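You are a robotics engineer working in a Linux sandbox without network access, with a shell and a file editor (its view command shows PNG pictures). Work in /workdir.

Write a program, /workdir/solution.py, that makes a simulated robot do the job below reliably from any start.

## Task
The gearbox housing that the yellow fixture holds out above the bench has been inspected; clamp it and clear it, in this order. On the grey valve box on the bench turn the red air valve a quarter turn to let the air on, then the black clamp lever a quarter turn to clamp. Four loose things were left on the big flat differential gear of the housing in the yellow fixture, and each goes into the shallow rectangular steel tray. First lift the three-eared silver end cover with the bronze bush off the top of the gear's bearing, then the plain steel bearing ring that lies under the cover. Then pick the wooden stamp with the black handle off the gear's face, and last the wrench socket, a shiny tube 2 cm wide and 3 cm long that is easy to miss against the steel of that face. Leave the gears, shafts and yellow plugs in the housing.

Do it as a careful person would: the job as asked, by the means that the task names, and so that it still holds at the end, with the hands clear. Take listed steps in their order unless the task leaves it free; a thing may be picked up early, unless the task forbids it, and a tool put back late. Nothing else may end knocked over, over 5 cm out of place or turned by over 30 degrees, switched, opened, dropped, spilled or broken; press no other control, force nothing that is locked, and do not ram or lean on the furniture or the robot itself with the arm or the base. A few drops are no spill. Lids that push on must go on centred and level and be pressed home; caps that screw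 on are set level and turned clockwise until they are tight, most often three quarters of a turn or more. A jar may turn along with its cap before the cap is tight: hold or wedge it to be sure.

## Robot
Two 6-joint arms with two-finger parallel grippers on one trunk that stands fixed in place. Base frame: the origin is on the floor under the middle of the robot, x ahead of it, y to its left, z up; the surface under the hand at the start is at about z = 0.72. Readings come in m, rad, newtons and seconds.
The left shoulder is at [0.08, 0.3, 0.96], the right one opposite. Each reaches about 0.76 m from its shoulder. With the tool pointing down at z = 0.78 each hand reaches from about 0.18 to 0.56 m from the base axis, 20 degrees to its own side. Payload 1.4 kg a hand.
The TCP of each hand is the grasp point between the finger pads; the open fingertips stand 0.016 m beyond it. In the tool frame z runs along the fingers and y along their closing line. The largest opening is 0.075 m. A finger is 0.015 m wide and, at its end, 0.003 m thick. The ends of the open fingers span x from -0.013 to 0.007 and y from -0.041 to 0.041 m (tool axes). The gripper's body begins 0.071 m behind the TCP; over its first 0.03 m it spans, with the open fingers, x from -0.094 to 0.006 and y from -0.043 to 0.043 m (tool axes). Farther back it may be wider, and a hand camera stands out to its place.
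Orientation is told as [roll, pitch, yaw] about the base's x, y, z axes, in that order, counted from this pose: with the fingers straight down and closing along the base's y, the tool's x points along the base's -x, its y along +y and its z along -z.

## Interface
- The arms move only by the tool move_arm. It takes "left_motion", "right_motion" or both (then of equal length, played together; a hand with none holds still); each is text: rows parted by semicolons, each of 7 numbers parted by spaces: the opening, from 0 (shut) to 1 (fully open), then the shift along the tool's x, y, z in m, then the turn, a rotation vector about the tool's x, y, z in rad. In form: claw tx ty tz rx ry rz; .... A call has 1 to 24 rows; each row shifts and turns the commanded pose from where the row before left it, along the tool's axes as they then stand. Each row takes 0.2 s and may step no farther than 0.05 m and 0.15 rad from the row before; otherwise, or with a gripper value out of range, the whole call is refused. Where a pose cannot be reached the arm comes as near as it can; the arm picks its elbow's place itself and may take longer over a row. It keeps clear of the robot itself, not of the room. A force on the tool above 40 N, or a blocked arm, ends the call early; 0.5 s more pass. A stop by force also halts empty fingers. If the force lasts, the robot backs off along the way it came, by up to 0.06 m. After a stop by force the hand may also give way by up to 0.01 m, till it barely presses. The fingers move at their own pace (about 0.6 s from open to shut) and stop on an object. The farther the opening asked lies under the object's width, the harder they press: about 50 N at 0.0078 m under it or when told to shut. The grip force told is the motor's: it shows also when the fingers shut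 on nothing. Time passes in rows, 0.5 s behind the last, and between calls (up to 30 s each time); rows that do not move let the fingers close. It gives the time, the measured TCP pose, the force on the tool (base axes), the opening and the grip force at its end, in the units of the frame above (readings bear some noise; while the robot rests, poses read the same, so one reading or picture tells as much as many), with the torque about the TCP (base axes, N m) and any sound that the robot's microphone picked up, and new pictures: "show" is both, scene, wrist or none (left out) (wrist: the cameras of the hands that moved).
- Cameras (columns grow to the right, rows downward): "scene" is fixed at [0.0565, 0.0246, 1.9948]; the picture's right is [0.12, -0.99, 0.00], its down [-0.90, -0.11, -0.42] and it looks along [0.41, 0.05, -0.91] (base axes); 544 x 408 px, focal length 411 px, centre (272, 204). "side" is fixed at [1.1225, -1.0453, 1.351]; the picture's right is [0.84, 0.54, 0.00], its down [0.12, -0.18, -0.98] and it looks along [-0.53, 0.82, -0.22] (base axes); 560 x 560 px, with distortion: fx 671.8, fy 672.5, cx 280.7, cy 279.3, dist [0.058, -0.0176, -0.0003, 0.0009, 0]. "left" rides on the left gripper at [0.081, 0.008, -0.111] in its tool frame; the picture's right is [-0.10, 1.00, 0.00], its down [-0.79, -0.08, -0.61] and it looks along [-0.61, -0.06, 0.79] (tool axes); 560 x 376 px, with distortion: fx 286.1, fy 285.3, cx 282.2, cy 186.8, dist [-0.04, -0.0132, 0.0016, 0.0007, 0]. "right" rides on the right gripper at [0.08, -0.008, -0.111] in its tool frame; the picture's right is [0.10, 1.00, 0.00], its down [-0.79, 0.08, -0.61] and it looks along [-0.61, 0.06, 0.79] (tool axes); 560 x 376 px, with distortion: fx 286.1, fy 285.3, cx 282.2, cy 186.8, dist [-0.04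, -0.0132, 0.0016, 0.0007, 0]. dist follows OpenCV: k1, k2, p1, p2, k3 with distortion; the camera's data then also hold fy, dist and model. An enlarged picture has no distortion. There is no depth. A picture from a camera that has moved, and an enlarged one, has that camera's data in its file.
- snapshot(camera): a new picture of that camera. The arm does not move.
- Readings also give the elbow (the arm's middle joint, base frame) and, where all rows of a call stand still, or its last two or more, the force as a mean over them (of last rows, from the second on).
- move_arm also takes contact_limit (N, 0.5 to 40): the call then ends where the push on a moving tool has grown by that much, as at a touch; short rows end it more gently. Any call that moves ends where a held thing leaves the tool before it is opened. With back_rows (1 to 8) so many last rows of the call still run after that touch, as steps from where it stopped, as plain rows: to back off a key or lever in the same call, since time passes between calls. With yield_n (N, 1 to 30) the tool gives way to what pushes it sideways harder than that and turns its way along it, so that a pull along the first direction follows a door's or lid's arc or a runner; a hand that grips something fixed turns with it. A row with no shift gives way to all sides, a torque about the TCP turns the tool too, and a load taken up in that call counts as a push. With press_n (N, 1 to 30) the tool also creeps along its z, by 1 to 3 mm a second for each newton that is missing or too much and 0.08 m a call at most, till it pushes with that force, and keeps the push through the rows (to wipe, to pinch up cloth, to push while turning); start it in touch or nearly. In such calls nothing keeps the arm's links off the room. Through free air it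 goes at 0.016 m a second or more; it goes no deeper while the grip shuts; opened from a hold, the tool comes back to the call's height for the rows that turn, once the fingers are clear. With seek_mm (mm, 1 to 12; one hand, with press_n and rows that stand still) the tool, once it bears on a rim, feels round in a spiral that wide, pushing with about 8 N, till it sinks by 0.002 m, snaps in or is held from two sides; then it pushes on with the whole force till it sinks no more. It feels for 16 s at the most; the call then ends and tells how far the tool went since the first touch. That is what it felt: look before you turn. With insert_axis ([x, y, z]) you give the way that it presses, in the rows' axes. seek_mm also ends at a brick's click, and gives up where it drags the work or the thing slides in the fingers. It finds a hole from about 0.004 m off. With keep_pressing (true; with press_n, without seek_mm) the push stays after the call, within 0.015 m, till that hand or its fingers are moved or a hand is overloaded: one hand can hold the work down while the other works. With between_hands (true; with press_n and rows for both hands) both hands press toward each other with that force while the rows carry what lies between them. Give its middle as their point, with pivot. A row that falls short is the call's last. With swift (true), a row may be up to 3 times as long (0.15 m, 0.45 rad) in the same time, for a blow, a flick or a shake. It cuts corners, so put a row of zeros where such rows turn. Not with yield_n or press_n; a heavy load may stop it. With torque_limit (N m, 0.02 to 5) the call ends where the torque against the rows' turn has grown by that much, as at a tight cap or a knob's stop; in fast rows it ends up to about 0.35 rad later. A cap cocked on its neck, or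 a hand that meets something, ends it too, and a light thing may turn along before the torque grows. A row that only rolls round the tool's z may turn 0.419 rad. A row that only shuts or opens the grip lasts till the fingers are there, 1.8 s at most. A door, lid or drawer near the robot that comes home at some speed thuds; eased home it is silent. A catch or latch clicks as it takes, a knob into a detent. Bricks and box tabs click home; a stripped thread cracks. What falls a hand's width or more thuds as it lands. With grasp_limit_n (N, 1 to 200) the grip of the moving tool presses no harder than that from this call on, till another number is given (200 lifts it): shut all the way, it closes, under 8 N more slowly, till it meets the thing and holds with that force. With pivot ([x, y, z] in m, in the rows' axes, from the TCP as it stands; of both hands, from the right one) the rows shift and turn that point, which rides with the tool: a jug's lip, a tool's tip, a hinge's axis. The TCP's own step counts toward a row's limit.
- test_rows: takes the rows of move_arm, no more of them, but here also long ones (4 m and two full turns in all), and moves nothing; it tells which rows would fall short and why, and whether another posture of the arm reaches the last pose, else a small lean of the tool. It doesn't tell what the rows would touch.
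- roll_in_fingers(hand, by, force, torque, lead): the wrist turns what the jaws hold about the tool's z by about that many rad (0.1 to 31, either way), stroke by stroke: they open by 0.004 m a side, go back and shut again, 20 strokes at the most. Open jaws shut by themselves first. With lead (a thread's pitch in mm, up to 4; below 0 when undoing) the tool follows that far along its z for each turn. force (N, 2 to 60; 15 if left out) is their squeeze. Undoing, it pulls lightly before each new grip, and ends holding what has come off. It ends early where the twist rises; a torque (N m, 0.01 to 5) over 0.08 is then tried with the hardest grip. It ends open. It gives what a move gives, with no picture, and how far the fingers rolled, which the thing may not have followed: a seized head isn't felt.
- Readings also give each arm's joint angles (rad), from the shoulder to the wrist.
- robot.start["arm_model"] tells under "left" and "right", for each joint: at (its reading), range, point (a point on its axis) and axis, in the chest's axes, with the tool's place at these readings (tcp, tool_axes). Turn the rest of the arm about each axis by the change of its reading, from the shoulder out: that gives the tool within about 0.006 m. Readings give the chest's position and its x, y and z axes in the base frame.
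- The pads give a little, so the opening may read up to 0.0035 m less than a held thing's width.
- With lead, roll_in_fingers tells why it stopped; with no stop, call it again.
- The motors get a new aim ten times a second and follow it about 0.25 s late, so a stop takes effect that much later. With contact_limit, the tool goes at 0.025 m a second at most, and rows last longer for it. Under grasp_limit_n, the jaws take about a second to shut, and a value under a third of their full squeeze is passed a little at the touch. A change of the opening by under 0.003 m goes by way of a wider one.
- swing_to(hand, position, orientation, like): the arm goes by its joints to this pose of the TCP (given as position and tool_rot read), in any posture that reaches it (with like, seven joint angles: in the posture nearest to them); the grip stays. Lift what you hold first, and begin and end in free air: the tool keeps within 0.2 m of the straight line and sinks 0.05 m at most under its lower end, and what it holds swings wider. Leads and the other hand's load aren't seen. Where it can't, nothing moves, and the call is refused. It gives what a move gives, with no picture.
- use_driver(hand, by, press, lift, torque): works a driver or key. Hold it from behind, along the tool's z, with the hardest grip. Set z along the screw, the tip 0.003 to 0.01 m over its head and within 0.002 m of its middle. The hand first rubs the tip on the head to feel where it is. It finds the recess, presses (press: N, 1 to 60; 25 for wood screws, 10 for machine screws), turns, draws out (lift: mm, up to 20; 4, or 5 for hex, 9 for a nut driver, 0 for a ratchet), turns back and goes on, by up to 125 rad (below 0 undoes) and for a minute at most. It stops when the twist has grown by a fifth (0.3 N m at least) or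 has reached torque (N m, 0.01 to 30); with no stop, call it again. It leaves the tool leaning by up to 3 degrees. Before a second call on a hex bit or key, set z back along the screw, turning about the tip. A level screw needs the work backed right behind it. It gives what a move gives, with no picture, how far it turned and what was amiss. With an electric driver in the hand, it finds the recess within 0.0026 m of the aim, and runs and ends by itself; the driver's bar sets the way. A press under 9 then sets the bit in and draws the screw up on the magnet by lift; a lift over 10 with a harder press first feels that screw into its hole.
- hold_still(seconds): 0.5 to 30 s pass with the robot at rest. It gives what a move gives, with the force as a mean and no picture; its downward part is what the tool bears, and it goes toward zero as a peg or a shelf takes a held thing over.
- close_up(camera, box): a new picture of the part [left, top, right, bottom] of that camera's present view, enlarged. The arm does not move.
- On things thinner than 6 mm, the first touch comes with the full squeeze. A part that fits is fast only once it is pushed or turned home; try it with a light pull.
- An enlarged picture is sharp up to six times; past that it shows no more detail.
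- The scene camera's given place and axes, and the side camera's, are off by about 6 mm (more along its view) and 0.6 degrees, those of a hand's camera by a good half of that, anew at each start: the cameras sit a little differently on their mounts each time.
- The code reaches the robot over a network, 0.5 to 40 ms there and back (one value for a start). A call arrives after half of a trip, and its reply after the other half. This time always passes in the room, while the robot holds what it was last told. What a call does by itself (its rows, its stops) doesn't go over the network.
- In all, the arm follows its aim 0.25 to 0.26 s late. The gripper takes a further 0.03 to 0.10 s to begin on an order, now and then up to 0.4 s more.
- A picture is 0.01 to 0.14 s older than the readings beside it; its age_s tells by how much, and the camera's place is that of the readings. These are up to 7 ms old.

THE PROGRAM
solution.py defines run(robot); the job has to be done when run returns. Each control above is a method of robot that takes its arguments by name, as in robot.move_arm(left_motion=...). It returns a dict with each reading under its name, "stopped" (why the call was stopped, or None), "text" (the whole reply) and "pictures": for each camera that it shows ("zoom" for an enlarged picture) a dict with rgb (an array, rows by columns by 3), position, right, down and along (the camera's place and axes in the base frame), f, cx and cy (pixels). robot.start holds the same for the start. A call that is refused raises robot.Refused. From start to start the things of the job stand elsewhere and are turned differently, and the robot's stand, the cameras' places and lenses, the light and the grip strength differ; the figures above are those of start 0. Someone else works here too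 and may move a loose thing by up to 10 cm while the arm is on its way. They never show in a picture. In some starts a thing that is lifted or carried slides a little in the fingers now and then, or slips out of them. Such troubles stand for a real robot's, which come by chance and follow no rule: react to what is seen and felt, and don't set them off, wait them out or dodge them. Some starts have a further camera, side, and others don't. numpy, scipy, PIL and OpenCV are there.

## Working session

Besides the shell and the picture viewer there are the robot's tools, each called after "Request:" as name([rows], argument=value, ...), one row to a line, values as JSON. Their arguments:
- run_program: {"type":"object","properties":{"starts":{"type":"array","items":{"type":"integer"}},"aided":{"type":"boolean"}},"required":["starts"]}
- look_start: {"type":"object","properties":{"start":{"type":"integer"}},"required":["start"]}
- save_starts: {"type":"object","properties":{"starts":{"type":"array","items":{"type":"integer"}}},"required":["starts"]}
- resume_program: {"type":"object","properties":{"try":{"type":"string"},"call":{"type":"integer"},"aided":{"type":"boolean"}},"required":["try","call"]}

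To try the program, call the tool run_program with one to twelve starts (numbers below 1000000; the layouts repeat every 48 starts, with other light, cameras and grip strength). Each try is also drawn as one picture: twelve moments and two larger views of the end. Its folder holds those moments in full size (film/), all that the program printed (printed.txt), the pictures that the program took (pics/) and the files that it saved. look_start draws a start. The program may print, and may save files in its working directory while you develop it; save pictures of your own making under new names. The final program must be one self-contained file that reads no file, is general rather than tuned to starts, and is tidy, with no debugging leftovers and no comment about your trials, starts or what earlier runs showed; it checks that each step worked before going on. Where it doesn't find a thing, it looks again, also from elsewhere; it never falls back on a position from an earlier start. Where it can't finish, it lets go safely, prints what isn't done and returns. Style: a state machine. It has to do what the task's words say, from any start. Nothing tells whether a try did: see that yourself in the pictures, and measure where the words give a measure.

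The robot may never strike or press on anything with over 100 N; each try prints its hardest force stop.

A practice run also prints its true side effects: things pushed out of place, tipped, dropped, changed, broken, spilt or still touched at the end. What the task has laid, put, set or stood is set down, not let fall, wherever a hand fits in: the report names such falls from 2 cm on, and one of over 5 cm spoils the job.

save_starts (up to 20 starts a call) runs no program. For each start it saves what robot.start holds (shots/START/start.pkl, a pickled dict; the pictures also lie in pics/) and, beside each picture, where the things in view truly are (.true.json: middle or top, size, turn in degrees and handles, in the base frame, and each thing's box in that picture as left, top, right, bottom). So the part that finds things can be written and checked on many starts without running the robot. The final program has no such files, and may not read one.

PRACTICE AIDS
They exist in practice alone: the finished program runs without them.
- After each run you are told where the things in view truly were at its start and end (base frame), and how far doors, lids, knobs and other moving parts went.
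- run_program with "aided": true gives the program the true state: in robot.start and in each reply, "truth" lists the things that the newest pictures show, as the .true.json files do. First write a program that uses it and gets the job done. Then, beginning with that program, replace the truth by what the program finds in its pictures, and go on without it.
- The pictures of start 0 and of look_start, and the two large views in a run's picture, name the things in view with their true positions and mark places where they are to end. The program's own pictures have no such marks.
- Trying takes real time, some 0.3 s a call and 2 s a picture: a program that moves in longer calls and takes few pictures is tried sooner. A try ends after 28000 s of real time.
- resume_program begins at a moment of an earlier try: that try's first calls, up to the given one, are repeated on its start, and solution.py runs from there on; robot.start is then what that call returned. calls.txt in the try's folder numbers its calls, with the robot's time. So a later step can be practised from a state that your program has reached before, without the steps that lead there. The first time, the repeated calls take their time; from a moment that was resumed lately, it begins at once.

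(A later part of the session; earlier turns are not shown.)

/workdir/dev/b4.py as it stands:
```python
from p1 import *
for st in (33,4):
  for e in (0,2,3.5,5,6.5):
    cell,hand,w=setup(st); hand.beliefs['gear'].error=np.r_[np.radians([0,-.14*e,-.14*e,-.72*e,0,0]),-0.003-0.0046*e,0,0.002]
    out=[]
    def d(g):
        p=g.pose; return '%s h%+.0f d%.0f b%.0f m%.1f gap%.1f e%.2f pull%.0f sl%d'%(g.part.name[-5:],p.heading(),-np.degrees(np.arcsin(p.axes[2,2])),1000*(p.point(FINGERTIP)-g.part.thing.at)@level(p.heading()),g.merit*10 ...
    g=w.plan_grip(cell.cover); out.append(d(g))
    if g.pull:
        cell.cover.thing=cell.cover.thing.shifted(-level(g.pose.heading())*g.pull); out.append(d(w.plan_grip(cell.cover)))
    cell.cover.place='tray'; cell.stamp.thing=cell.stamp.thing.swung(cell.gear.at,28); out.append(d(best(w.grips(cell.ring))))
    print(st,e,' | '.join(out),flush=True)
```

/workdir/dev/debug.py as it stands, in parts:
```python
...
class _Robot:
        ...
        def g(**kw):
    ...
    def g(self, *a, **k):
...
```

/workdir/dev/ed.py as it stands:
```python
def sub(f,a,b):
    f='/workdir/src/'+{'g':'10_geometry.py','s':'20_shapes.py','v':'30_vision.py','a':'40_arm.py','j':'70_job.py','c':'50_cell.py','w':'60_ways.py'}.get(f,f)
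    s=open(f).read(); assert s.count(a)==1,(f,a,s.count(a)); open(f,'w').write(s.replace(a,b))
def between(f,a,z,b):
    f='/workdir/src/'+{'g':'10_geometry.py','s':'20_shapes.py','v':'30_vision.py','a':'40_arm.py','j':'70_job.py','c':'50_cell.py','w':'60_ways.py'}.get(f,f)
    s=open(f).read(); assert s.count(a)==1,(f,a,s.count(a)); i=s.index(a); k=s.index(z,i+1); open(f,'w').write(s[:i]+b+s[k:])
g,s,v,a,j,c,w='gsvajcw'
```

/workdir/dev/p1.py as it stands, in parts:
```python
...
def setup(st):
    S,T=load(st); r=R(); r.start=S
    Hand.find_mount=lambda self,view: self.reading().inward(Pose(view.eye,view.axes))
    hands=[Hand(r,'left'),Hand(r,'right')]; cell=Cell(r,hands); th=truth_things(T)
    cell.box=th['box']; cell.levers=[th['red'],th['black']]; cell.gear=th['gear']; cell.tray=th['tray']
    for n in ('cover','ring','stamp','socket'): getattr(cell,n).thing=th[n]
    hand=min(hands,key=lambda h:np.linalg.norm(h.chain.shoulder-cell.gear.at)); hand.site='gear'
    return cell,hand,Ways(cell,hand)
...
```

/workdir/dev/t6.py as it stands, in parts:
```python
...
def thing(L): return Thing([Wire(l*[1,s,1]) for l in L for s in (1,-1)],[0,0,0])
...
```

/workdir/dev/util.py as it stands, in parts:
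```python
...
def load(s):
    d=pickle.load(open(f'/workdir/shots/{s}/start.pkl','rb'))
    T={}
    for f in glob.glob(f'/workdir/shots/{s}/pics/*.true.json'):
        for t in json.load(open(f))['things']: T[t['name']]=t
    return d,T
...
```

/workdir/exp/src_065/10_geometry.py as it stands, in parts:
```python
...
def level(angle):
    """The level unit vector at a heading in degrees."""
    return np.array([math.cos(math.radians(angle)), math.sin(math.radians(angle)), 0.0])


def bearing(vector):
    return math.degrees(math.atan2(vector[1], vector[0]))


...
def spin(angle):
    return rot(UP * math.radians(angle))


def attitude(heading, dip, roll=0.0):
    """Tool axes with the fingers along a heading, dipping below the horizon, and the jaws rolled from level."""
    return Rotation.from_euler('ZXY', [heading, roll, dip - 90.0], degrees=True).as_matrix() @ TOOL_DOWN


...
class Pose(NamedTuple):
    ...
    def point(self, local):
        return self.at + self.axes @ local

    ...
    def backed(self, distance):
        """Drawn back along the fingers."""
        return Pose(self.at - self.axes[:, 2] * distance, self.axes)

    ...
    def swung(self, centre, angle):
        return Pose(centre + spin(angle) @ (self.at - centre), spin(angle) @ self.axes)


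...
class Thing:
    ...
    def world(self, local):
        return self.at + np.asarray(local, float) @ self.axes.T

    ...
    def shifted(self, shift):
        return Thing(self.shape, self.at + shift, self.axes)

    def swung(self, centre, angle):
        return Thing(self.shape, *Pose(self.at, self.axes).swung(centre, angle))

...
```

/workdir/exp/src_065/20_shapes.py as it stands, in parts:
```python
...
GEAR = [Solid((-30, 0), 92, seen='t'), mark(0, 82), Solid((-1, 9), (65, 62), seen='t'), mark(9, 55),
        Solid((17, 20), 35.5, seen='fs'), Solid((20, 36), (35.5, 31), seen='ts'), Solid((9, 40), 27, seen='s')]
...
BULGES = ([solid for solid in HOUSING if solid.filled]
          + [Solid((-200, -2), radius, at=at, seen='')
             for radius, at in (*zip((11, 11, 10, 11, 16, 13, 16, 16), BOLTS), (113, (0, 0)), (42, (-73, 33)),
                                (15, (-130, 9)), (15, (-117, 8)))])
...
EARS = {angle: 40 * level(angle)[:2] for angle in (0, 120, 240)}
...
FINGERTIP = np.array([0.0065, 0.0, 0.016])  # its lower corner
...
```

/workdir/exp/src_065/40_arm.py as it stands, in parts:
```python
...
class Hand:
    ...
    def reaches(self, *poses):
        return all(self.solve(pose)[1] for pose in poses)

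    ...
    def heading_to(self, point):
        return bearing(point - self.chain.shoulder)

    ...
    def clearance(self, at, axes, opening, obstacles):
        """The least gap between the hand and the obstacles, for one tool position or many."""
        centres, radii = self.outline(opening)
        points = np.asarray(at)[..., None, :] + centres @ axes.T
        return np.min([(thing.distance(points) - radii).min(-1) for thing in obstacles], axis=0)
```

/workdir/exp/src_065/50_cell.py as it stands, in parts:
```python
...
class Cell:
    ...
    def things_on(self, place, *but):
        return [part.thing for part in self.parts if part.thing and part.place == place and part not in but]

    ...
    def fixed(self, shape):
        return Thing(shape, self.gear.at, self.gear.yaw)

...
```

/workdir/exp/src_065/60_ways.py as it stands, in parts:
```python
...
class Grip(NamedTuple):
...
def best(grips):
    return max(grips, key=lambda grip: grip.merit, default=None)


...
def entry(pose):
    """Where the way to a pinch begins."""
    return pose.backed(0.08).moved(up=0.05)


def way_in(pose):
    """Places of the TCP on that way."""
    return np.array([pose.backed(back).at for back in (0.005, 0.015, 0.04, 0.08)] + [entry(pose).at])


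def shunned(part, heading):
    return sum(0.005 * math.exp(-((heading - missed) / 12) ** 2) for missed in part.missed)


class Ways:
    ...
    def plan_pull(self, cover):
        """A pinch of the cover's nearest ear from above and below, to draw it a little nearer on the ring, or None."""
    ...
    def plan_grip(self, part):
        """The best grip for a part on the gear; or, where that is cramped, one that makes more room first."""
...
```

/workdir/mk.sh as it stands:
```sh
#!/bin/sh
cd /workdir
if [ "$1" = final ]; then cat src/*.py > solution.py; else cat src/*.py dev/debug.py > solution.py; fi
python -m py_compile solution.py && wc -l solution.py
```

View /tmp/v/a.png

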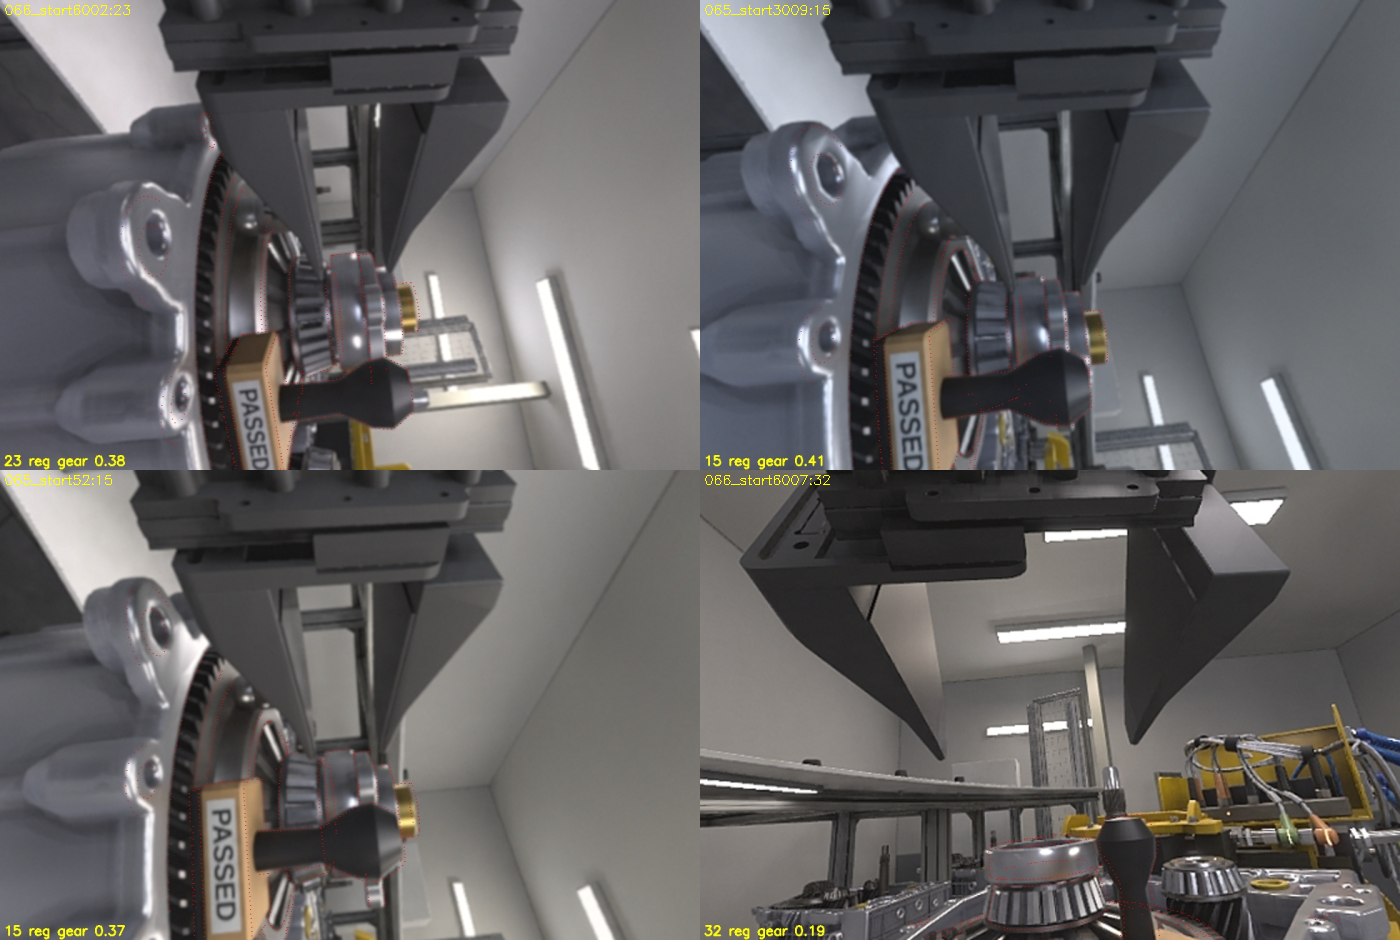

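```bash
cd /workdir/dev; export PYTHONPATH=.:$PYTHONPATH; python - <<'E'
from ed import *
between(w,"    def plan_pull(self, cover):","    def plan_grip(self, part):",'''    def plan_pull(self, cover):
        """A pinch of the cover's nearest ear from above and below, to draw it a little nearer on the ring, or None."""
        hand, cell, ring, grips = self.hand, self.cell, self.cell.ring.thing, []
        ahead, opening, backs = level(hand.heading_to(ring.at)), 0.026, np.arange(0.011, 0.0185, 0.0005)
        pull = 0.013 + (cover.thing.at - ring.at) @ ahead
        ear = min((cover.thing.world(np.r_[at, 4] / 1000) for at in EARS.values()), key=ahead.dot)
        near = [cell.fixed(GEAR + BULGES), *cell.things_on('gear', cover, cell.ring)]
        for swing, roll in product(range(-30, 31, 5), (90, -90)):
            heading = bearing(cover.thing.at - ear) + swing
            axes = attitude(heading, 2) @ spin(roll)
            free = hand.clearance(ear - np.outer(backs, axes[:, 2]), axes, opening, [ring]) > 0.0
            pose = Pose(ear, axes).backed(backs[free.argmax()])
            room = hand.clearance(way_in(pose), axes, opening, near).min()
            if pull > 0.008 and free.any() and room > 0.002 and hand.reaches(pose, entry(pose)):
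                merit = min(room, 0.007) - backs[free.argmax()] - 5e-5 * abs(swing) - shunned(cover, heading) / 3
                grips.append(Grip(cover, pose, opening, (0.005, 0.013), merit, pull=pull))
        return best(grips)

''')
E
sed -n '/def plan_pull/,/def pinch_poses/p' ../src/60_ways.py | tail -16; sed -i 's/for st in (33,4):/for st in (33,4,19,42):/; s/(0,2,3.5,5,6.5)/(0,6.5)/' b4.py; python b4.py
```

```text
                grips.append(Grip(cover, pose, opening, (0.005, 0.013), merit, pull=pull))
        return best(grips)

    def plan_grip(self, part):
        """The best grip for a part on the gear; or, where that is cramped, one that makes more room first."""
        cell, grip = self.cell, best(self.grips(part))
        merit = grip.merit if grip else -0.002
        if part is cell.cover and merit < 0.02:
            grip = self.plan_pull(part) or grip
        if part is cell.ring and cell.stamp.thing and merit < 0.016:
            grip = self.plan_slide(part, merit + 0.002) or grip
        if not grip:
            raise Trouble('there is no room to take the %s' % part.name)
        return grip

    def pinch_poses(self, thing, pinch, dips):
33 0 cover h+7 d2 b-37 m-6.3 gap9.7 e1.56 pull16 sl0 | cover h-11 d8 b11 m26.0 gap8.4 e0.65 pull0 sl0 |  ring h-14 d12 b8 m17.4 gap2.3 e0.67 pull0 sl0
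33 6.5 cover h+7 d2 b-37 m-6.3 gap9.7 e1.42 pull16 sl0 | cover h-17 d3 b11 m18.1 gap3.4 e0.56 pull0 sl0 |  ring h-14 d8 b4 m13.2 gap2.7 e0.63 pull0 sl0
4 0 cover h+7 d2 b-37 m-6.3 gap9.7 e1.56 pull16 sl0 | cover h+5 d8 b11 m26.3 gap8.4 e0.68 pull0 sl0 |  ring h-15 d12 b4 m17.5 gap5.9 e0.69 pull0 sl0
4 6.5 cover h+7 d2 b-37 m-6.3 gap9.7 e1.43 pull16 sl0 | cover h-19 d2 b8 m15.6 gap3.8 e0.61 pull0 sl0 |  ring h-15 d8 b4 m11.2 gap2.3 e0.57 pull0 sl0
19 0 cover h+1 d10 b11 m26.9 gap12.4 e0.67 pull0 sl0 |  ring h+4 d18 b5 m9.9 gap4.7 e0.57 pull0 sl0
19 6.5 cover h-38 d2 b-38 m-7.3 gap9.6 e0.70 pull14 sl0 | cover h+2 d8 b11 m24.7 gap10.0 e0.57 pull0 sl0 |  ring h-44 d1 b4 m-20.3 gap-6.7 e0.57 pull0 sl0
42 0 cover h+7 d2 b-37 m-6.3 gap9.7 e1.56 pull16 sl0 | cover h-11 d8 b11 m26.0 gap8.4 e0.65 pull0 sl0 |  ring h-14 d12 b8 m17.4 gap2.3 e0.67 pull0 sl0
42 6.5 cover h+7 d2 b-37 m-6.3 gap9.7 e1.42 pull16 sl0 | cover h-17 d3 b11 m18.1 gap3.4 e0.56 pull0 sl0 |  ring h-14 d8 b4 m13.2 gap2.7 e0.62 pull0 sl0
```

```bash
cd /workdir/dev; export PYTHONPATH=.:$PYTHONPATH; cat > b8.py <<'E'
from p1 import *
import sys
groups={}
for st in range(48):
    S,T=load(st); groups.setdefault((*T['bearing outer ring']['centre'][:2],T['bearing outer ring']['yaw']),[]).append(st)
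for k,(key,sts) in enumerate(groups.items()):
  if k%2!=int(sys.argv[1]): continue
  print(key,sts)
  for e in (-4,0,4,7):
    cell,hand,w=setup(sts[0]); hand.beliefs['gear'].error=np.r_[np.radians([0,-.14*e,-.14*e,-.72*e,0,0]),-0.003-0.0046*e,0,0.002]
    out=[]
    def d(g):
        p=g.pose
        if g.pull: return 'pull'
        if g.slide: return 'slide%d'%g.slide
        return '%s d%.0f b%.0f m%.0f g%.0f'%(g.part.name.split()[-1],-np.degrees(np.arcsin(p.axes[2,2])),1000*(p.point(FINGERTIP)-g.part.thing.at)@level(p.heading()),g.merit*1000,1000*hand.clearance(*p,g.opening,[cell.fixed(BULGES)]))
    for part in cell.parts:
      for _ in range(4):
        try: g=w.plan_grip(part)
        except Trouble as t: out.append(str(t)); break
        out.append(d(g))
        if g.pull: part.thing=part.thing.shifted(-level(g.pose.heading())*g.pull)
        elif g.slide: g.part.thing=g.part.thing.swung(cell.gear.at,g.slide)
        else: break
      part.place='tray'
    print('  ',e,' | '.join(out),flush=True)
E
(python b8.py 0 > /tmp/o0 2>&1 & python b8.py 1 > /tmp/o1 2>&1; wait); cat /tmp/o0 /tmp/o1
```

```text
(0.627, 0.249, -90.0) [0, 1, 3, 5, 6, 10, 12, 17, 18, 23, 24, 26, 27, 29, 32, 38, 40, 41, 43, 44, 47]
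   -4 cover d16 b11 m28 g23 | ring d14 b11 m26 g9 | stamp d20 b11 m29 g43 | socket d20 b11 m26 g13
   0 cover d12 b11 m27 g12 | ring d12 b11 m23 g7 | stamp d20 b11 m29 g43 | socket d20 b11 m26 g13
   4 cover d10 b11 m27 g11 | ring d8 b11 m20 g4 | stamp d20 b11 m29 g43 | socket d20 b11 m26 g13
   7 cover d8 b11 m25 g7 | ring d6 b4 m17 g8 | stamp d20 b11 m29 g43 | socket d20 b11 m26 g13
(0.677, 0.299, -90.0) [4, 15, 16, 20, 45]
   -4 cover d8 b11 m25 g8 | slide24 | ring d16 b4 m20 g9 | stamp d20 b11 m29 g43 | socket d20 b11 m26 g13
   0 pull | cover d8 b11 m26 g8 | slide24 | ring d12 b4 m18 g6 | stamp d18 b11 m29 g41 | socket d18 b11 m25 g13
   4 pull | cover d6 b11 m22 g6 | slide24 | ring d10 b4 m14 g4 | stamp d16 b11 m28 g39 | socket d22 b11 m25 g13
   7 pull | cover d2 b8 m15 g4 | slide24 | ring d8 b4 m10 g2 | stamp d14 b11 m28 g37 | socket d20 b11 m25 g13
(0.577, 0.249, -90.0) [8, 28, 36, 37, 39]
   -4 cover d20 b11 m29 g35 | ring d26 b11 m28 g18 | stamp d20 b11 m29 g43 | socket d20 b11 m26 g13
   0 cover d20 b11 m29 g35 | ring d24 b11 m28 g11 | stamp d20 b11 m29 g43 | socket d20 b11 m26 g13
   4 cover d18 b11 m28 g29 | ring d16 b11 m26 g10 | stamp d20 b11 m29 g43 | socket d20 b11 m26 g13
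   7 cover d16 b11 m28 g23 | ring d14 b11 m26 g9 | stamp d20 b11 m29 g43 | socket d20 b11 m26 g13
(0.654, -0.303, -135.0) [19]
   -4 cover d12 b11 m27 g18 | ring d20 b8 m19 g7 | stamp d20 b11 m29 g43 | socket d24 b11 m25 g13
   0 cover d10 b11 m27 g12 | slide56 | ring d14 b4 m16 g6 | stamp d20 b11 m29 g15 | socket d22 b11 m25 g13
   4 cover d8 b11 m24 g7 | slide56 | ring d12 b4 m16 g5 | stamp d20 b11 m29 g15 | socket d18 b11 m25 g13
   7 pull | cover d8 b11 m23 g10 | slide56 | ring d10 b4 m14 g4 | stamp d20 b11 m29 g15 | socket d16 b11 m24 g13
(0.677, 0.249, -90.0) [2, 14, 21, 22, 25, 31, 33, 42]
   -4 cover d8 b11 m25 g8 | ring d6 b4 m17 g8 | stamp d20 b11 m29 g43 | socket d20 b11 m26 g13
   0 pull | cover d8 b11 m26 g8 | slide24 | ring d12 b8 m17 g2 | stamp d18 b11 m28 g35 | socket d20 b11 m26 g13
   4 pull | cover d5 b11 m23 g7 | slide24 | ring d10 b4 m15 g4 | stamp d14 b11 m28 g32 | socket d16 b11 m26 g13
   7 pull | cover d2 b8 m17 g5 | slide24 | ring d8 b4 m12 g3 | stamp d12 b11 m27 g31 | socket d14 b11 m25 g13
(0.627, 0.349, -90.0) [7, 35]
   -4 cover d16 b11 m28 g24 | ring d24 b11 m25 g13 | stamp d20 b11 m29 g43 | socket d20 b11 m26 g13
   0 cover d12 b11 m27 g12 | ring d20 b8 m19 g7 | stamp d20 b11 m29 g43 | socket d20 b11 m26 g13
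   4 cover d10 b11 m27 g10 | slide24 | ring d16 b4 m20 g9 | stamp d20 b11 m29 g43 | socket d20 b11 m25 g13
   7 cover d10 b11 m23 g7 | slide24 | ring d14 b4 m19 g7 | stamp d20 b11 m29 g43 | socket d28 b11 m25 g13
(0.627, 0.299, -90.0) [9, 11, 13, 30, 34, 46]
   -4 cover d16 b11 m28 g23 | ring d22 b11 m24 g8 | stamp d20 b11 m29 g43 | socket d20 b11 m26 g13
   0 cover d14 b11 m28 g18 | ring d8 b11 m20 g4 | stamp d20 b11 m29 g43 | socket d20 b11 m26 g13
   4 cover d10 b11 m27 g8 | ring d6 b4 m17 g8 | stamp d20 b11 m29 g43 | socket d20 b11 m26 g13
   7 cover d8 b11 m25 g8 | slide24 | ring d16 b4 m20 g9 | stamp d20 b11 m29 g43 | socket d20 b11 m26 g13
```

```bash
cd /workdir; ./mk.sh; rm -rf runs/06[1-4]*/pics runs/06[1-4]*/film
```

```text
1925 solution.py
```

Request:
run_program(starts=[6019,6015,6016,6020,6025,6031,6042,6008,6035,6046,6023,6037], aided=true)

```text
start 6019: the program ran to its end; ended at 388 s after 245 calls; force stops 0; side effects: none; picture: runs/067_start6019/film.png
truly, at the start (base frame, m): red air valve middle [0.343, -0.548, 0.794], turned to 0.0 degrees (shut 0.0, open 90.0); black clamp lever middle [0.276, -0.637, 0.794], turned to 90.0 degrees (shut 0.0, open 90.0); bearing end cover middle [0.655, -0.307, 1.227], turned -135.0 degrees; steel drip tray middle [0.247, -0.301, 0.732], turned -41.0 degrees; bearing outer ring middle [0.654, -0.303, 1.209], turned -135.0 degrees; inspection stamp middle [0.577, -0.282, 1.195], turned -104.0 degrees; socket middle [0.64, -0.23, 1.175], turned -135.0 degrees; gauge plunger middle [0.042, -0.933, 0.801], slid to -0.0 (shut 0.0, open 0.037); plugs drawer middle [0.259, -0.358, 0.597], slid to 0.0 (shut 0.0, open 0.36); taper roller bearing middle [0.481, -0.382, 0.735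], turned -45.0 degrees; short-pinion output shaft middle [0.59, 0.365, 1.314], turned -95.0 degrees; gearbox housing middle [0.676, 0.366, 1.294], turned -112.0 degrees; bolts drawer middle [-0.095, -0.711, 0.597], slid to 0.0 (shut 0.0, open 0.36); input shaft middle [0.656, 0.277, 1.357], turned -61.0 degrees
truly, at the end (base frame, m): red air valve middle [0.365, -0.548, 0.794], turned to 90.0 degrees (shut 0.0, open 90.0); black clamp lever middle [0.254, -0.637, 0.794], turned to -0.0 degrees (shut 0.0, open 90.0); bearing end cover middle [0.258, -0.317, 0.734], turned 137.0 degrees; steel drip tray middle [0.247, -0.301, 0.732], turned -41.0 degrees; bearing outer ring middle [0.258, -0.23, 0.732], turned -42.0 degrees; inspection stamp middle [0.328, -0.279, 0.758], turned -32.0 degrees; socket middle [0.3, -0.251, 0.739], turned 141.0 degrees; short-pinion output shaft middle [0.613, -0.422, 1.082], turned -67.0 degrees; taper roller bearing middle [0.481, -0.382, 0.735], turned -45.0 degrees; bronze bush middle [0.258, -0.317, 0.745], slid to 0.0 (shut 0.0, open 0.011); taper roller bearing middle [0.537, -0.325, 0.735], turned -75.0 degrees; differential gear middle [0.654, -0.303, 1.111], turned -84.0 degrees; gearbox housing middle [0.689, -0.381, 1.061], turned -84.0 degrees; taper roller bearing middle [0.594, -0.269, 0.735], turned -105.0 degrees; blue parts tray middle [0.601, -0.332, 0.729], turned -135.0 degrees; yellow dust plug middle [0.598, -0.523, 1.151], turned -111.0 degrees
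truly, parts that move: red air valve turns from 0 (shut) to 90 (open) degrees: 0 at the start, 0 to 90 on the way, 90 at the end; black clamp lever turns from 0 (shut) to 90 (open) degrees: 90 at the start, -0 to 90 on the way, -0 at the end; gauge plunger slides from 0 (shut) to 37 (open) mm: -0 at the start, -0 to -0 on the way, -0 at the end; plugs drawer slides from 0 (shut) to 360 (open) mm: 0 at the start, 0 to 0 on the way, 0 at the end; bolts drawer slides from 0 (shut) to 360 (open) mm: 0 at the start, 0 to 0 on the way, 0 at the end; bronze bush slides from 0 (shut) to 11 (open) mm: 0 at the start, 0 to 0 on the way, 0 at the end; yellow clamp jaw slides from -3 (shut) to 40 (open) mm: 0.7 at the start, 0.7 to 0.7 on the way, 0.7 at the end
All done.
[388.4] END real 555

start 6015: the program ran to its end; ended at 450 s after 282 calls; force stops 0; side effects: none; picture: runs/067_start6015/film.png
truly, at the start (base frame, m): red air valve middle [0.63, -0.096, 0.794], turned to 0.0 degrees (shut 0.0, open 90.0); black clamp lever middle [0.646, -0.205, 0.794], turned to 90.0 degrees (shut 0.0, open 90.0); bearing end cover middle [0.68, 0.296, 1.227], turned -90.0 degrees; steel drip tray middle [0.373, 0.033, 0.732], turned 17.0 degrees; bearing outer ring middle [0.677, 0.299, 1.209], turned -90.0 degrees; inspection stamp middle [0.608, 0.258, 1.195], turned -59.0 degrees; socket middle [0.615, 0.34, 1.175], turned -90.0 degrees; taper roller bearing middle [0.61, 0.28, 0.735], turned -60.0 degrees; taper roller bearing middle [0.61, 0.36, 0.735], turned -90.0 degrees; taper roller bearing middle [0.61, 0.2, 0.735], turned -30.0 degrees; blue parts tray middle [0.66, 0.24, 0.729], turned -90.0 degrees; taper roller bearing middle [0.61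, 0.12, 0.735], turned 0.0 degrees; bolts drawer middle [0.436, -0.52, 0.597], slid to 0.0 (shut 0.0, open 0.36); differential gear middle [0.677, 0.299, 1.111], turned -39.0 degrees; gauge power key middle [0.678, -0.58, 0.855], slid to -0.0 (shut 0.0, open 0.002); plugs drawer middle [0.436, -0.02, 0.597], slid to 0.0 (shut 0.0, open 0.36)
truly, at the end (base frame, m): red air valve middle [0.646, -0.08, 0.794], turned to 90.0 degrees (shut 0.0, open 90.0); black clamp lever middle [0.63, -0.221, 0.794], turned to -0.0 degrees (shut 0.0, open 90.0); bearing end cover middle [0.402, -0.004, 0.734], turned -144.0 degrees; steel drip tray middle [0.373, 0.033, 0.732], turned 17.0 degrees; bearing outer ring middle [0.334, 0.064, 0.732], turned -162.0 degrees; inspection stamp middle [0.395, 0.094, 0.758], turned -73.0 degrees; socket middle [0.346, -0.049, 0.738], turned -132.0 degrees; differential gear middle [0.677, 0.299, 1.111], turned -39.0 degrees; taper roller bearing middle [0.61, 0.28, 0.735], turned -60.0 degrees; taper roller bearing middle [0.61, 0.36, 0.735], turned -90.0 degrees; taper roller bearing middle [0.61, 0.2, 0.735], turned -30.0 degrees; short-pinion output shaft middle [0.732, 0.185, 1.082], turned -22.0 degrees; taper roller bearing middle [0.61, 0.12, 0.735], turned 0.0 degrees; blue parts tray middle [0.66, 0.24, 0.729], turned -90.0 degrees; bronze bush middle [0.402, -0.004, 0.745], slid to 0.0 (shut 0.0, open 0.011); gearbox housing middle [0.756, 0.268, 1.061], turned -39.0 degrees
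truly, parts that move: red air valve turns from 0 (shut) to 90 (open) degrees: 0 at the start, 0 to 90 on the way, 90 at the end; black clamp lever turns from 0 (shut) to 90 (open) degrees: 90 at the start, -0 to 90 on the way, -0 at the end; bolts drawer slides from 0 (shut) to 360 (open) mm: 0 at the start, 0 to 0 on the way, 0 at the end; gauge power key slides from 0 (shut) to 2 (open) mm: -0 at the start, -0 to -0 on the way, -0 at the end; plugs drawer slides from 0 (shut) to 360 (open) mm: 0 at the start, 0 to 0 on the way, 0 at the end; gauge plunger slides from 0 (shut) to 37 (open) mm: -0 at the start, -0 to -0 on the way, -0 at the end; gauge lifting lever turns from 0 (shut) to 60 (open) degrees: -0 at the start, -0 to -0 on the way, -0 at the end; bronze bush slides from 0 (shut) to 11 (open) mm: 0 at the start, 0 to 0 on the way, 0 at the end
All done.
[449.8] END real 621

start 6016: the program ran to its end; ended at 424 s after 262 calls; force stops 0; side effects: none; picture: runs/067_start6016/film.png
truly, at the start (base frame, m): red air valve middle [0.63, -0.096, 0.794], turned to 0.0 degrees (shut 0.0, open 90.0); black clamp lever middle [0.646, -0.205, 0.794], turned to 90.0 degrees (shut 0.0, open 90.0); bearing end cover middle [0.68, 0.296, 1.227], turned -90.0 degrees; steel drip tray middle [0.405, -0.039, 0.732], turned -9.0 degrees; bearing outer ring middle [0.677, 0.299, 1.209], turned -90.0 degrees; inspection stamp middle [0.608, 0.258, 1.195], turned -59.0 degrees; socket middle [0.615, 0.34, 1.175], turned -90.0 degrees; taper roller bearing middle [0.61, 0.28, 0.735], turned -60.0 degrees; taper roller bearing middle [0.61, 0.36, 0.735], turned -90.0 degrees; taper roller bearing middle [0.61, 0.2, 0.735], turned -30.0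 degrees; blue parts tray middle [0.66, 0.24, 0.729], turned -90.0 degrees; taper roller bearing middle [0.61, 0.12, 0.735], turned 0.0 degrees; bolts drawer middle [0.436, -0.52, 0.597], slid to 0.0 (shut 0.0, open 0.36); differential gear middle [0.677, 0.299, 1.111], turned -39.0 degrees; gauge power key middle [0.678, -0.58, 0.855], slid to -0.0 (shut 0.0, open 0.002); short-pinion output shaft middle [0.732, 0.185, 1.082], turned -22.0 degrees
truly, at the end (base frame, m): red air valve middle [0.646, -0.08, 0.794], turned to 90.0 degrees (shut 0.0, open 90.0); black clamp lever middle [0.63, -0.221, 0.794], turned to -0.0 degrees (shut 0.0, open 90.0); bearing end cover middle [0.406, -0.084, 0.734], turned -119.0 degrees; steel drip tray middle [0.405, -0.039, 0.732], turned -9.0 degrees; bearing outer ring middle [0.38, 0.002, 0.732], turned -88.0 degrees; inspection stamp middle [0.454, 0.01, 0.758], turned -75.0 degrees; socket middle [0.339, -0.055, 0.738], turned -126.0 degrees; differential gear middle [0.677, 0.299, 1.111], turned -39.0 degrees; taper roller bearing middle [0.61, 0.28, 0.735], turned -60.0 degrees; taper roller bearing middle [0.61, 0.36, 0.735], turned -90.0 degrees; taper roller bearing middle [0.61, 0.2, 0.735], turned -30.0 degrees; short-pinion output shaft middle [0.732, 0.185, 1.082], turned -22.0 degrees; blue parts tray middle [0.66, 0.24, 0.729], turned -90.0 degrees; taper roller bearing middle [0.61, 0.12, 0.735], turned 0.0 degrees; gearbox housing middle [0.756, 0.268, 1.061], turned -39.0 degrees; wide-gear output shaft middle [0.808, 0.311, 1.079], turned -5.0 degrees
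truly, parts that move: red air valve turns from 0 (shut) to 90 (open) degrees: 0 at the start, 0 to 90 on the way, 90 at the end; black clamp lever turns from 0 (shut) to 90 (open) degrees: 90 at the start, -0 to 90 on the way, -0 at the end; bolts drawer slides from 0 (shut) to 360 (open) mm: 0 at the start, 0 to 0 on the way, 0 at the end; gauge power key slides from 0 (shut) to 2 (open) mm: -0 at the start, -0 to -0 on the way, -0 at the end; plugs drawer slides from 0 (shut) to 360 (open) mm: 0 at the start, 0 to 0 on the way, 0 at the end; gauge plunger slides from 0 (shut) to 37 (open) mm: -0 at the start, -0 to -0 on the way, -0 at the end; bronze bush slides from 0 (shut) to 11 (open) mm: 0 at the start, 0 to 0 on the way, 0 at the end; yellow clamp jaw slides from -3 (shut) to 40 (open) mm: 0.7 at the start, 0.7 to 0.7 on the way, 0.7 at the end
All done.
[424.0] END real 615

start 6020: the program ran to its end; ended at 575 s after 372 calls; force stops 0; side effects: none; picture: runs/067_start6020/film.png
truly, at the start (base frame, m): red air valve middle [0.63, -0.096, 0.794], turned to 0.0 degrees (shut 0.0, open 90.0); black clamp lever middle [0.646, -0.205, 0.794], turned to 90.0 degrees (shut 0.0, open 90.0); bearing end cover middle [0.68, 0.296, 1.227], turned -90.0 degrees; steel drip tray middle [0.389, -0.117, 0.732], turned 1.0 degrees; bearing outer ring middle [0.677, 0.299, 1.209], turned -90.0 degrees; inspection stamp middle [0.608, 0.258, 1.195], turned -59.0 degrees; socket middle [0.615, 0.34, 1.175], turned -90.0 degrees; taper roller bearing middle [0.61, 0.28, 0.735], turned -60.0 degrees; taper roller bearing middle [0.61, 0.36, 0.735], turned -90.0 degrees; taper roller bearing middle [0.61, 0.2, 0.735], turned -30.0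 degrees; blue parts tray middle [0.66, 0.24, 0.729], turned -90.0 degrees; taper roller bearing middle [0.61, 0.12, 0.735], turned 0.0 degrees; bolts drawer middle [0.436, -0.52, 0.597], slid to 0.0 (shut 0.0, open 0.36); differential gear middle [0.677, 0.299, 1.111], turned -39.0 degrees; gauge power key middle [0.678, -0.58, 0.855], slid to -0.0 (shut 0.0, open 0.002); plugs drawer middle [0.436, -0.02, 0.597], slid to 0.0 (shut 0.0, open 0.36)
truly, at the end (base frame, m): red air valve middle [0.646, -0.08, 0.794], turned to 90.0 degrees (shut 0.0, open 90.0); black clamp lever middle [0.63, -0.221, 0.794], turned to -0.0 degrees (shut 0.0, open 90.0); bearing end cover middle [0.404, -0.153, 0.734], turned -148.0 degrees; steel drip tray middle [0.389, -0.117, 0.732], turned 1.0 degrees; bearing outer ring middle [0.355, -0.076, 0.732], turned -170.0 degrees; inspection stamp middle [0.423, -0.055, 0.758], turned -80.0 degrees; socket middle [0.342, -0.195, 0.738], turned -141.0 degrees; differential gear middle [0.677, 0.299, 1.111], turned -39.0 degrees; taper roller bearing middle [0.61, 0.28, 0.735], turned -60.0 degrees; taper roller bearing middle [0.61, 0.36, 0.735], turned -90.0 degrees; taper roller bearing middle [0.61, 0.2, 0.735], turned -30.0 degrees; short-pinion output shaft middle [0.732, 0.185, 1.082], turned -22.0 degrees; blue parts tray middle [0.66, 0.24, 0.729], turned -90.0 degrees; taper roller bearing middle [0.61, 0.12, 0.735], turned 0.0 degrees; gearbox housing middle [0.756, 0.268, 1.061], turned -39.0 degrees; wide-gear output shaft middle [0.808, 0.311, 1.079], turned -5.0 degrees
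truly, parts that move: red air valve turns from 0 (shut) to 90 (open) degrees: 0 at the start, 0 to 90 on the way, 90 at the end; black clamp lever turns from 0 (shut) to 90 (open) degrees: 90 at the start, -0 to 90 on the way, -0 at the end; bolts drawer slides from 0 (shut) to 360 (open) mm: 0 at the start, 0 to 0 on the way, 0 at the end; gauge power key slides from 0 (shut) to 2 (open) mm: -0 at the start, -0 to -0 on the way, -0 at the end; plugs drawer slides from 0 (shut) to 360 (open) mm: 0 at the start, 0 to 0 on the way, 0 at the end; gauge plunger slides from 0 (shut) to 37 (open) mm: -0 at the start, -0 to -0 on the way, -0 at the end; gauge lifting lever turns from 0 (shut) to 60 (open) degrees: -0 at the start, -0 to -0 on the way, -0 at the end; bronze bush slides from 0 (shut) to 11 (open) mm: 0 at the start, 0 to 0 on the way, 0 at the end
Setback: there is no room to take up the socket.
Setback: the socket is not where it was.
All done.
[575.4] END real 723

start 6025: the program ran to its end; ended at 417 s after 265 calls; force stops 0; side effects: none; picture: runs/067_start6025/film.png
truly, at the start (base frame, m): red air valve middle [0.63, -0.146, 0.794], turned to 0.0 degrees (shut 0.0, open 90.0); black clamp lever middle [0.646, -0.255, 0.794], turned to 90.0 degrees (shut 0.0, open 90.0); bearing end cover middle [0.68, 0.246, 1.227], turned -90.0 degrees; steel drip tray middle [0.421, -0.005, 0.732], turned -30.0 degrees; bearing outer ring middle [0.677, 0.249, 1.209], turned -90.0 degrees; inspection stamp middle [0.608, 0.208, 1.195], turned -59.0 degrees; socket middle [0.615, 0.29, 1.175], turned -90.0 degrees; taper roller bearing middle [0.61, 0.31, 0.735], turned -90.0 degrees; taper roller bearing middle [0.61, 0.23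, 0.735], turned -60.0 degrees; taper roller bearing middle [0.61, 0.15, 0.735], turned -30.0 degrees; blue parts tray middle [0.66, 0.19, 0.729], turned -90.0 degrees; taper roller bearing middle [0.61, 0.07, 0.735], turned 0.0 degrees; plugs drawer middle [0.436, -0.07, 0.597], slid to 0.0 (shut 0.0, open 0.36); differential gear middle [0.677, 0.249, 1.111], turned -39.0 degrees; short-pinion output shaft middle [0.732, 0.135, 1.082], turned -22.0 degrees; gauge power key middle [0.678, -0.63, 0.855], slid to -0.0 (shut 0.0, open 0.002)
truly, at the end (base frame, m): red air valve middle [0.646, -0.13, 0.794], turned to 90.0 degrees (shut 0.0, open 90.0); black clamp lever middle [0.63, -0.271, 0.794], turned to -0.0 degrees (shut 0.0, open 90.0); bearing end cover middle [0.421, -0.049, 0.734], turned -113.0 degrees; steel drip tray middle [0.421, -0.005, 0.732], turned -30.0 degrees; bearing outer ring middle [0.417, 0.042, 0.732], turned -99.0 degrees; inspection stamp middle [0.485, 0.031, 0.758], turned -81.0 degrees; socket middle [0.338, -0.021, 0.738], turned -104.0 degrees; differential gear middle [0.677, 0.249, 1.111], turned -39.0 degrees; taper roller bearing middle [0.61, 0.31, 0.735], turned -90.0 degrees; taper roller bearing middle [0.61, 0.23, 0.735], turned -60.0 degrees; taper roller bearing middle [0.61, 0.15, 0.735], turned -30.0 degrees; blue parts tray middle [0.66, 0.19, 0.729], turned -90.0 degrees; short-pinion output shaft middle [0.732, 0.135, 1.082], turned -22.0 degrees; taper roller bearing middle [0.61, 0.07, 0.735], turned 0.0 degrees; bronze bush middle [0.421, -0.049, 0.745], slid to 0.0 (shut 0.0, open 0.011); gearbox housing middle [0.756, 0.218, 1.061], turned -39.0 degrees
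truly, parts that move: red air valve turns from 0 (shut) to 90 (open) degrees: 0 at the start, 0 to 90 on the way, 90 at the end; black clamp lever turns from 0 (shut) to 90 (open) degrees: 90 at the start, -0 to 90 on the way, -0 at the end; plugs drawer slides from 0 (shut) to 360 (open) mm: 0 at the start, 0 to 0 on the way, 0 at the end; gauge power key slides from 0 (shut) to 2 (open) mm: -0 at the start, -0 to -0 on the way, -0 at the end; gauge plunger slides from 0 (shut) to 37 (open) mm: -0 at the start, -0 to -0 on the way, -0 at the end; gauge lifting lever turns from 0 (shut) to 60 (open) degrees: -0 at the start, -0 to -0 on the way, -0 at the end; bronze bush slides from 0 (shut) to 11 (open) mm: 0 at the start, 0 to 0 on the way, 0 at the end; bolts drawer slides from 0 (shut) to 360 (open) mm: 0 at the start, 0 to 0 on the way, 0 at the end
All done.
[416.9] END real 597

start 6031: the program ran to its end; ended at 437 s after 272 calls; force stops 0; side effects: none; picture: runs/067_start6031/film.png
truly, at the start (base frame, m): red air valve middle [0.63, -0.146, 0.794], turned to 0.0 degrees (shut 0.0, open 90.0); black clamp lever middle [0.646, -0.255, 0.794], turned to 90.0 degrees (shut 0.0, open 90.0); bearing end cover middle [0.68, 0.246, 1.227], turned -90.0 degrees; steel drip tray middle [0.396, -0.098, 0.732], turned -133.0 degrees; bearing outer ring middle [0.677, 0.249, 1.209], turned -90.0 degrees; inspection stamp middle [0.608, 0.208, 1.195], turned -59.0 degrees; socket middle [0.615, 0.29, 1.175], turned -90.0 degrees; taper roller bearing middle [0.61, 0.31, 0.735], turned -90.0 degrees; taper roller bearing middle [0.61, 0.23, 0.735], turned -60.0 degrees; taper roller bearing middle [0.61, 0.15, 0.735], turned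 -30.0 degrees; blue parts tray middle [0.66, 0.19, 0.729], turned -90.0 degrees; taper roller bearing middle [0.61, 0.07, 0.735], turned 0.0 degrees; plugs drawer middle [0.436, -0.07, 0.597], slid to 0.0 (shut 0.0, open 0.36); differential gear middle [0.677, 0.249, 1.111], turned -39.0 degrees; bolts drawer middle [0.436, -0.57, 0.597], slid to 0.0 (shut 0.0, open 0.36); short-pinion output shaft middle [0.732, 0.135, 1.082], turned -22.0 degrees
truly, at the end (base frame, m): red air valve middle [0.646, -0.13, 0.794], turned to 90.0 degrees (shut 0.0, open 90.0); black clamp lever middle [0.63, -0.271, 0.794], turned to -0.0 degrees (shut 0.0, open 90.0); bearing end cover middle [0.409, -0.136, 0.734], turned -125.0 degrees; steel drip tray middle [0.396, -0.098, 0.732], turned -133.0 degrees; bearing outer ring middle [0.376, -0.046, 0.732], turned -93.0 degrees; inspection stamp middle [0.318, -0.085, 0.758], turned -89.0 degrees; socket middle [0.469, -0.112, 0.738], turned -80.0 degrees; differential gear middle [0.677, 0.249, 1.111], turned -39.0 degrees; taper roller bearing middle [0.61, 0.23, 0.735], turned -60.0 degrees; taper roller bearing middle [0.61, 0.31, 0.735], turned -90.0 degrees; taper roller bearing middle [0.61, 0.15, 0.735], turned -30.0 degrees; short-pinion output shaft middle [0.732, 0.135, 1.082], turned -22.0 degrees; blue parts tray middle [0.66, 0.19, 0.729], turned -90.0 degrees; taper roller bearing middle [0.61, 0.07, 0.735], turned 0.0 degrees; gearbox housing middle [0.756, 0.218, 1.061], turned -39.0 degrees; wide-gear output shaft middle [0.808, 0.261, 1.079], turned -5.0 degrees
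truly, parts that move: red air valve turns from 0 (shut) to 90 (open) degrees: 0 at the start, 0 to 90 on the way, 90 at the end; black clamp lever turns from 0 (shut) to 90 (open) degrees: 90 at the start, -0 to 90 on the way, -0 at the end; plugs drawer slides from 0 (shut) to 360 (open) mm: 0 at the start, 0 to 0 on the way, 0 at the end; bolts drawer slides from 0 (shut) to 360 (open) mm: 0 at the start, 0 to 0 on the way, 0 at the end; gauge plunger slides from 0 (shut) to 37 (open) mm: -0 at the start, -0 to -0 on the way, -0 at the end; gauge lifting lever turns from 0 (shut) to 60 (open) degrees: -0 at the start, -0 to -0 on the way, -0 at the end; bronze bush slides from 0 (shut) to 11 (open) mm: 0 at the start, 0 to 0 on the way, 0 at the end; yellow clamp jaw slides from -3 (shut) to 40 (open) mm: 0.7 at the start, 0.7 to 0.7 on the way, 0.7 at the end
All done.
[437.5] END real 615

start 6042: the program ran to its end; ended at 457 s after 286 calls; force stops 0; side effects: none; picture: runs/067_start6042/film.png
truly, at the start (base frame, m): red air valve middle [0.63, -0.146, 0.794], turned to 0.0 degrees (shut 0.0, open 90.0); black clamp lever middle [0.646, -0.255, 0.794], turned to 90.0 degrees (shut 0.0, open 90.0); bearing end cover middle [0.68, 0.246, 1.227], turned -90.0 degrees; steel drip tray middle [0.408, -0.075, 0.732], turned 56.0 degrees; bearing outer ring middle [0.677, 0.249, 1.209], turned -90.0 degrees; inspection stamp middle [0.608, 0.208, 1.195], turned -59.0 degrees; socket middle [0.615, 0.29, 1.175], turned -90.0 degrees; taper roller bearing middle [0.61, 0.31, 0.735], turned -90.0 degrees; taper roller bearing middle [0.61, 0.23, 0.735], turned -60.0 degrees; taper roller bearing middle [0.61, 0.15, 0.735], turned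 -30.0 degrees; blue parts tray middle [0.66, 0.19, 0.729], turned -90.0 degrees; taper roller bearing middle [0.61, 0.07, 0.735], turned 0.0 degrees; differential gear middle [0.677, 0.249, 1.111], turned -39.0 degrees; plugs drawer middle [0.436, -0.07, 0.597], slid to 0.0 (shut 0.0, open 0.36); bolts drawer middle [0.436, -0.57, 0.597], slid to 0.0 (shut 0.0, open 0.36); short-pinion output shaft middle [0.732, 0.135, 1.082], turned -22.0 degrees
truly, at the end (base frame, m): red air valve middle [0.646, -0.13, 0.794], turned to 90.0 degrees (shut 0.0, open 90.0); black clamp lever middle [0.63, -0.271, 0.794], turned to -0.0 degrees (shut 0.0, open 90.0); bearing end cover middle [0.448, -0.115, 0.734], turned -121.0 degrees; steel drip tray middle [0.408, -0.075, 0.732], turned 56.0 degrees; bearing outer ring middle [0.379, -0.03, 0.732], turned -104.0 degrees; inspection stamp middle [0.36, -0.09, 0.758], turned -87.0 degrees; socket middle [0.477, -0.05, 0.738], turned -162.0 degrees; differential gear middle [0.677, 0.249, 1.111], turned -39.0 degrees; taper roller bearing middle [0.61, 0.31, 0.735], turned -90.0 degrees; taper roller bearing middle [0.61, 0.23, 0.735], turned -60.0 degrees; taper roller bearing middle [0.61, 0.15, 0.735], turned -30.0 degrees; short-pinion output shaft middle [0.732, 0.135, 1.082], turned -22.0 degrees; blue parts tray middle [0.66, 0.19, 0.729], turned -90.0 degrees; taper roller bearing middle [0.61, 0.07, 0.735], turned 0.0 degrees; gearbox housing middle [0.756, 0.218, 1.061], turned -39.0 degrees; wide-gear output shaft middle [0.808, 0.261, 1.079], turned -5.0 degrees
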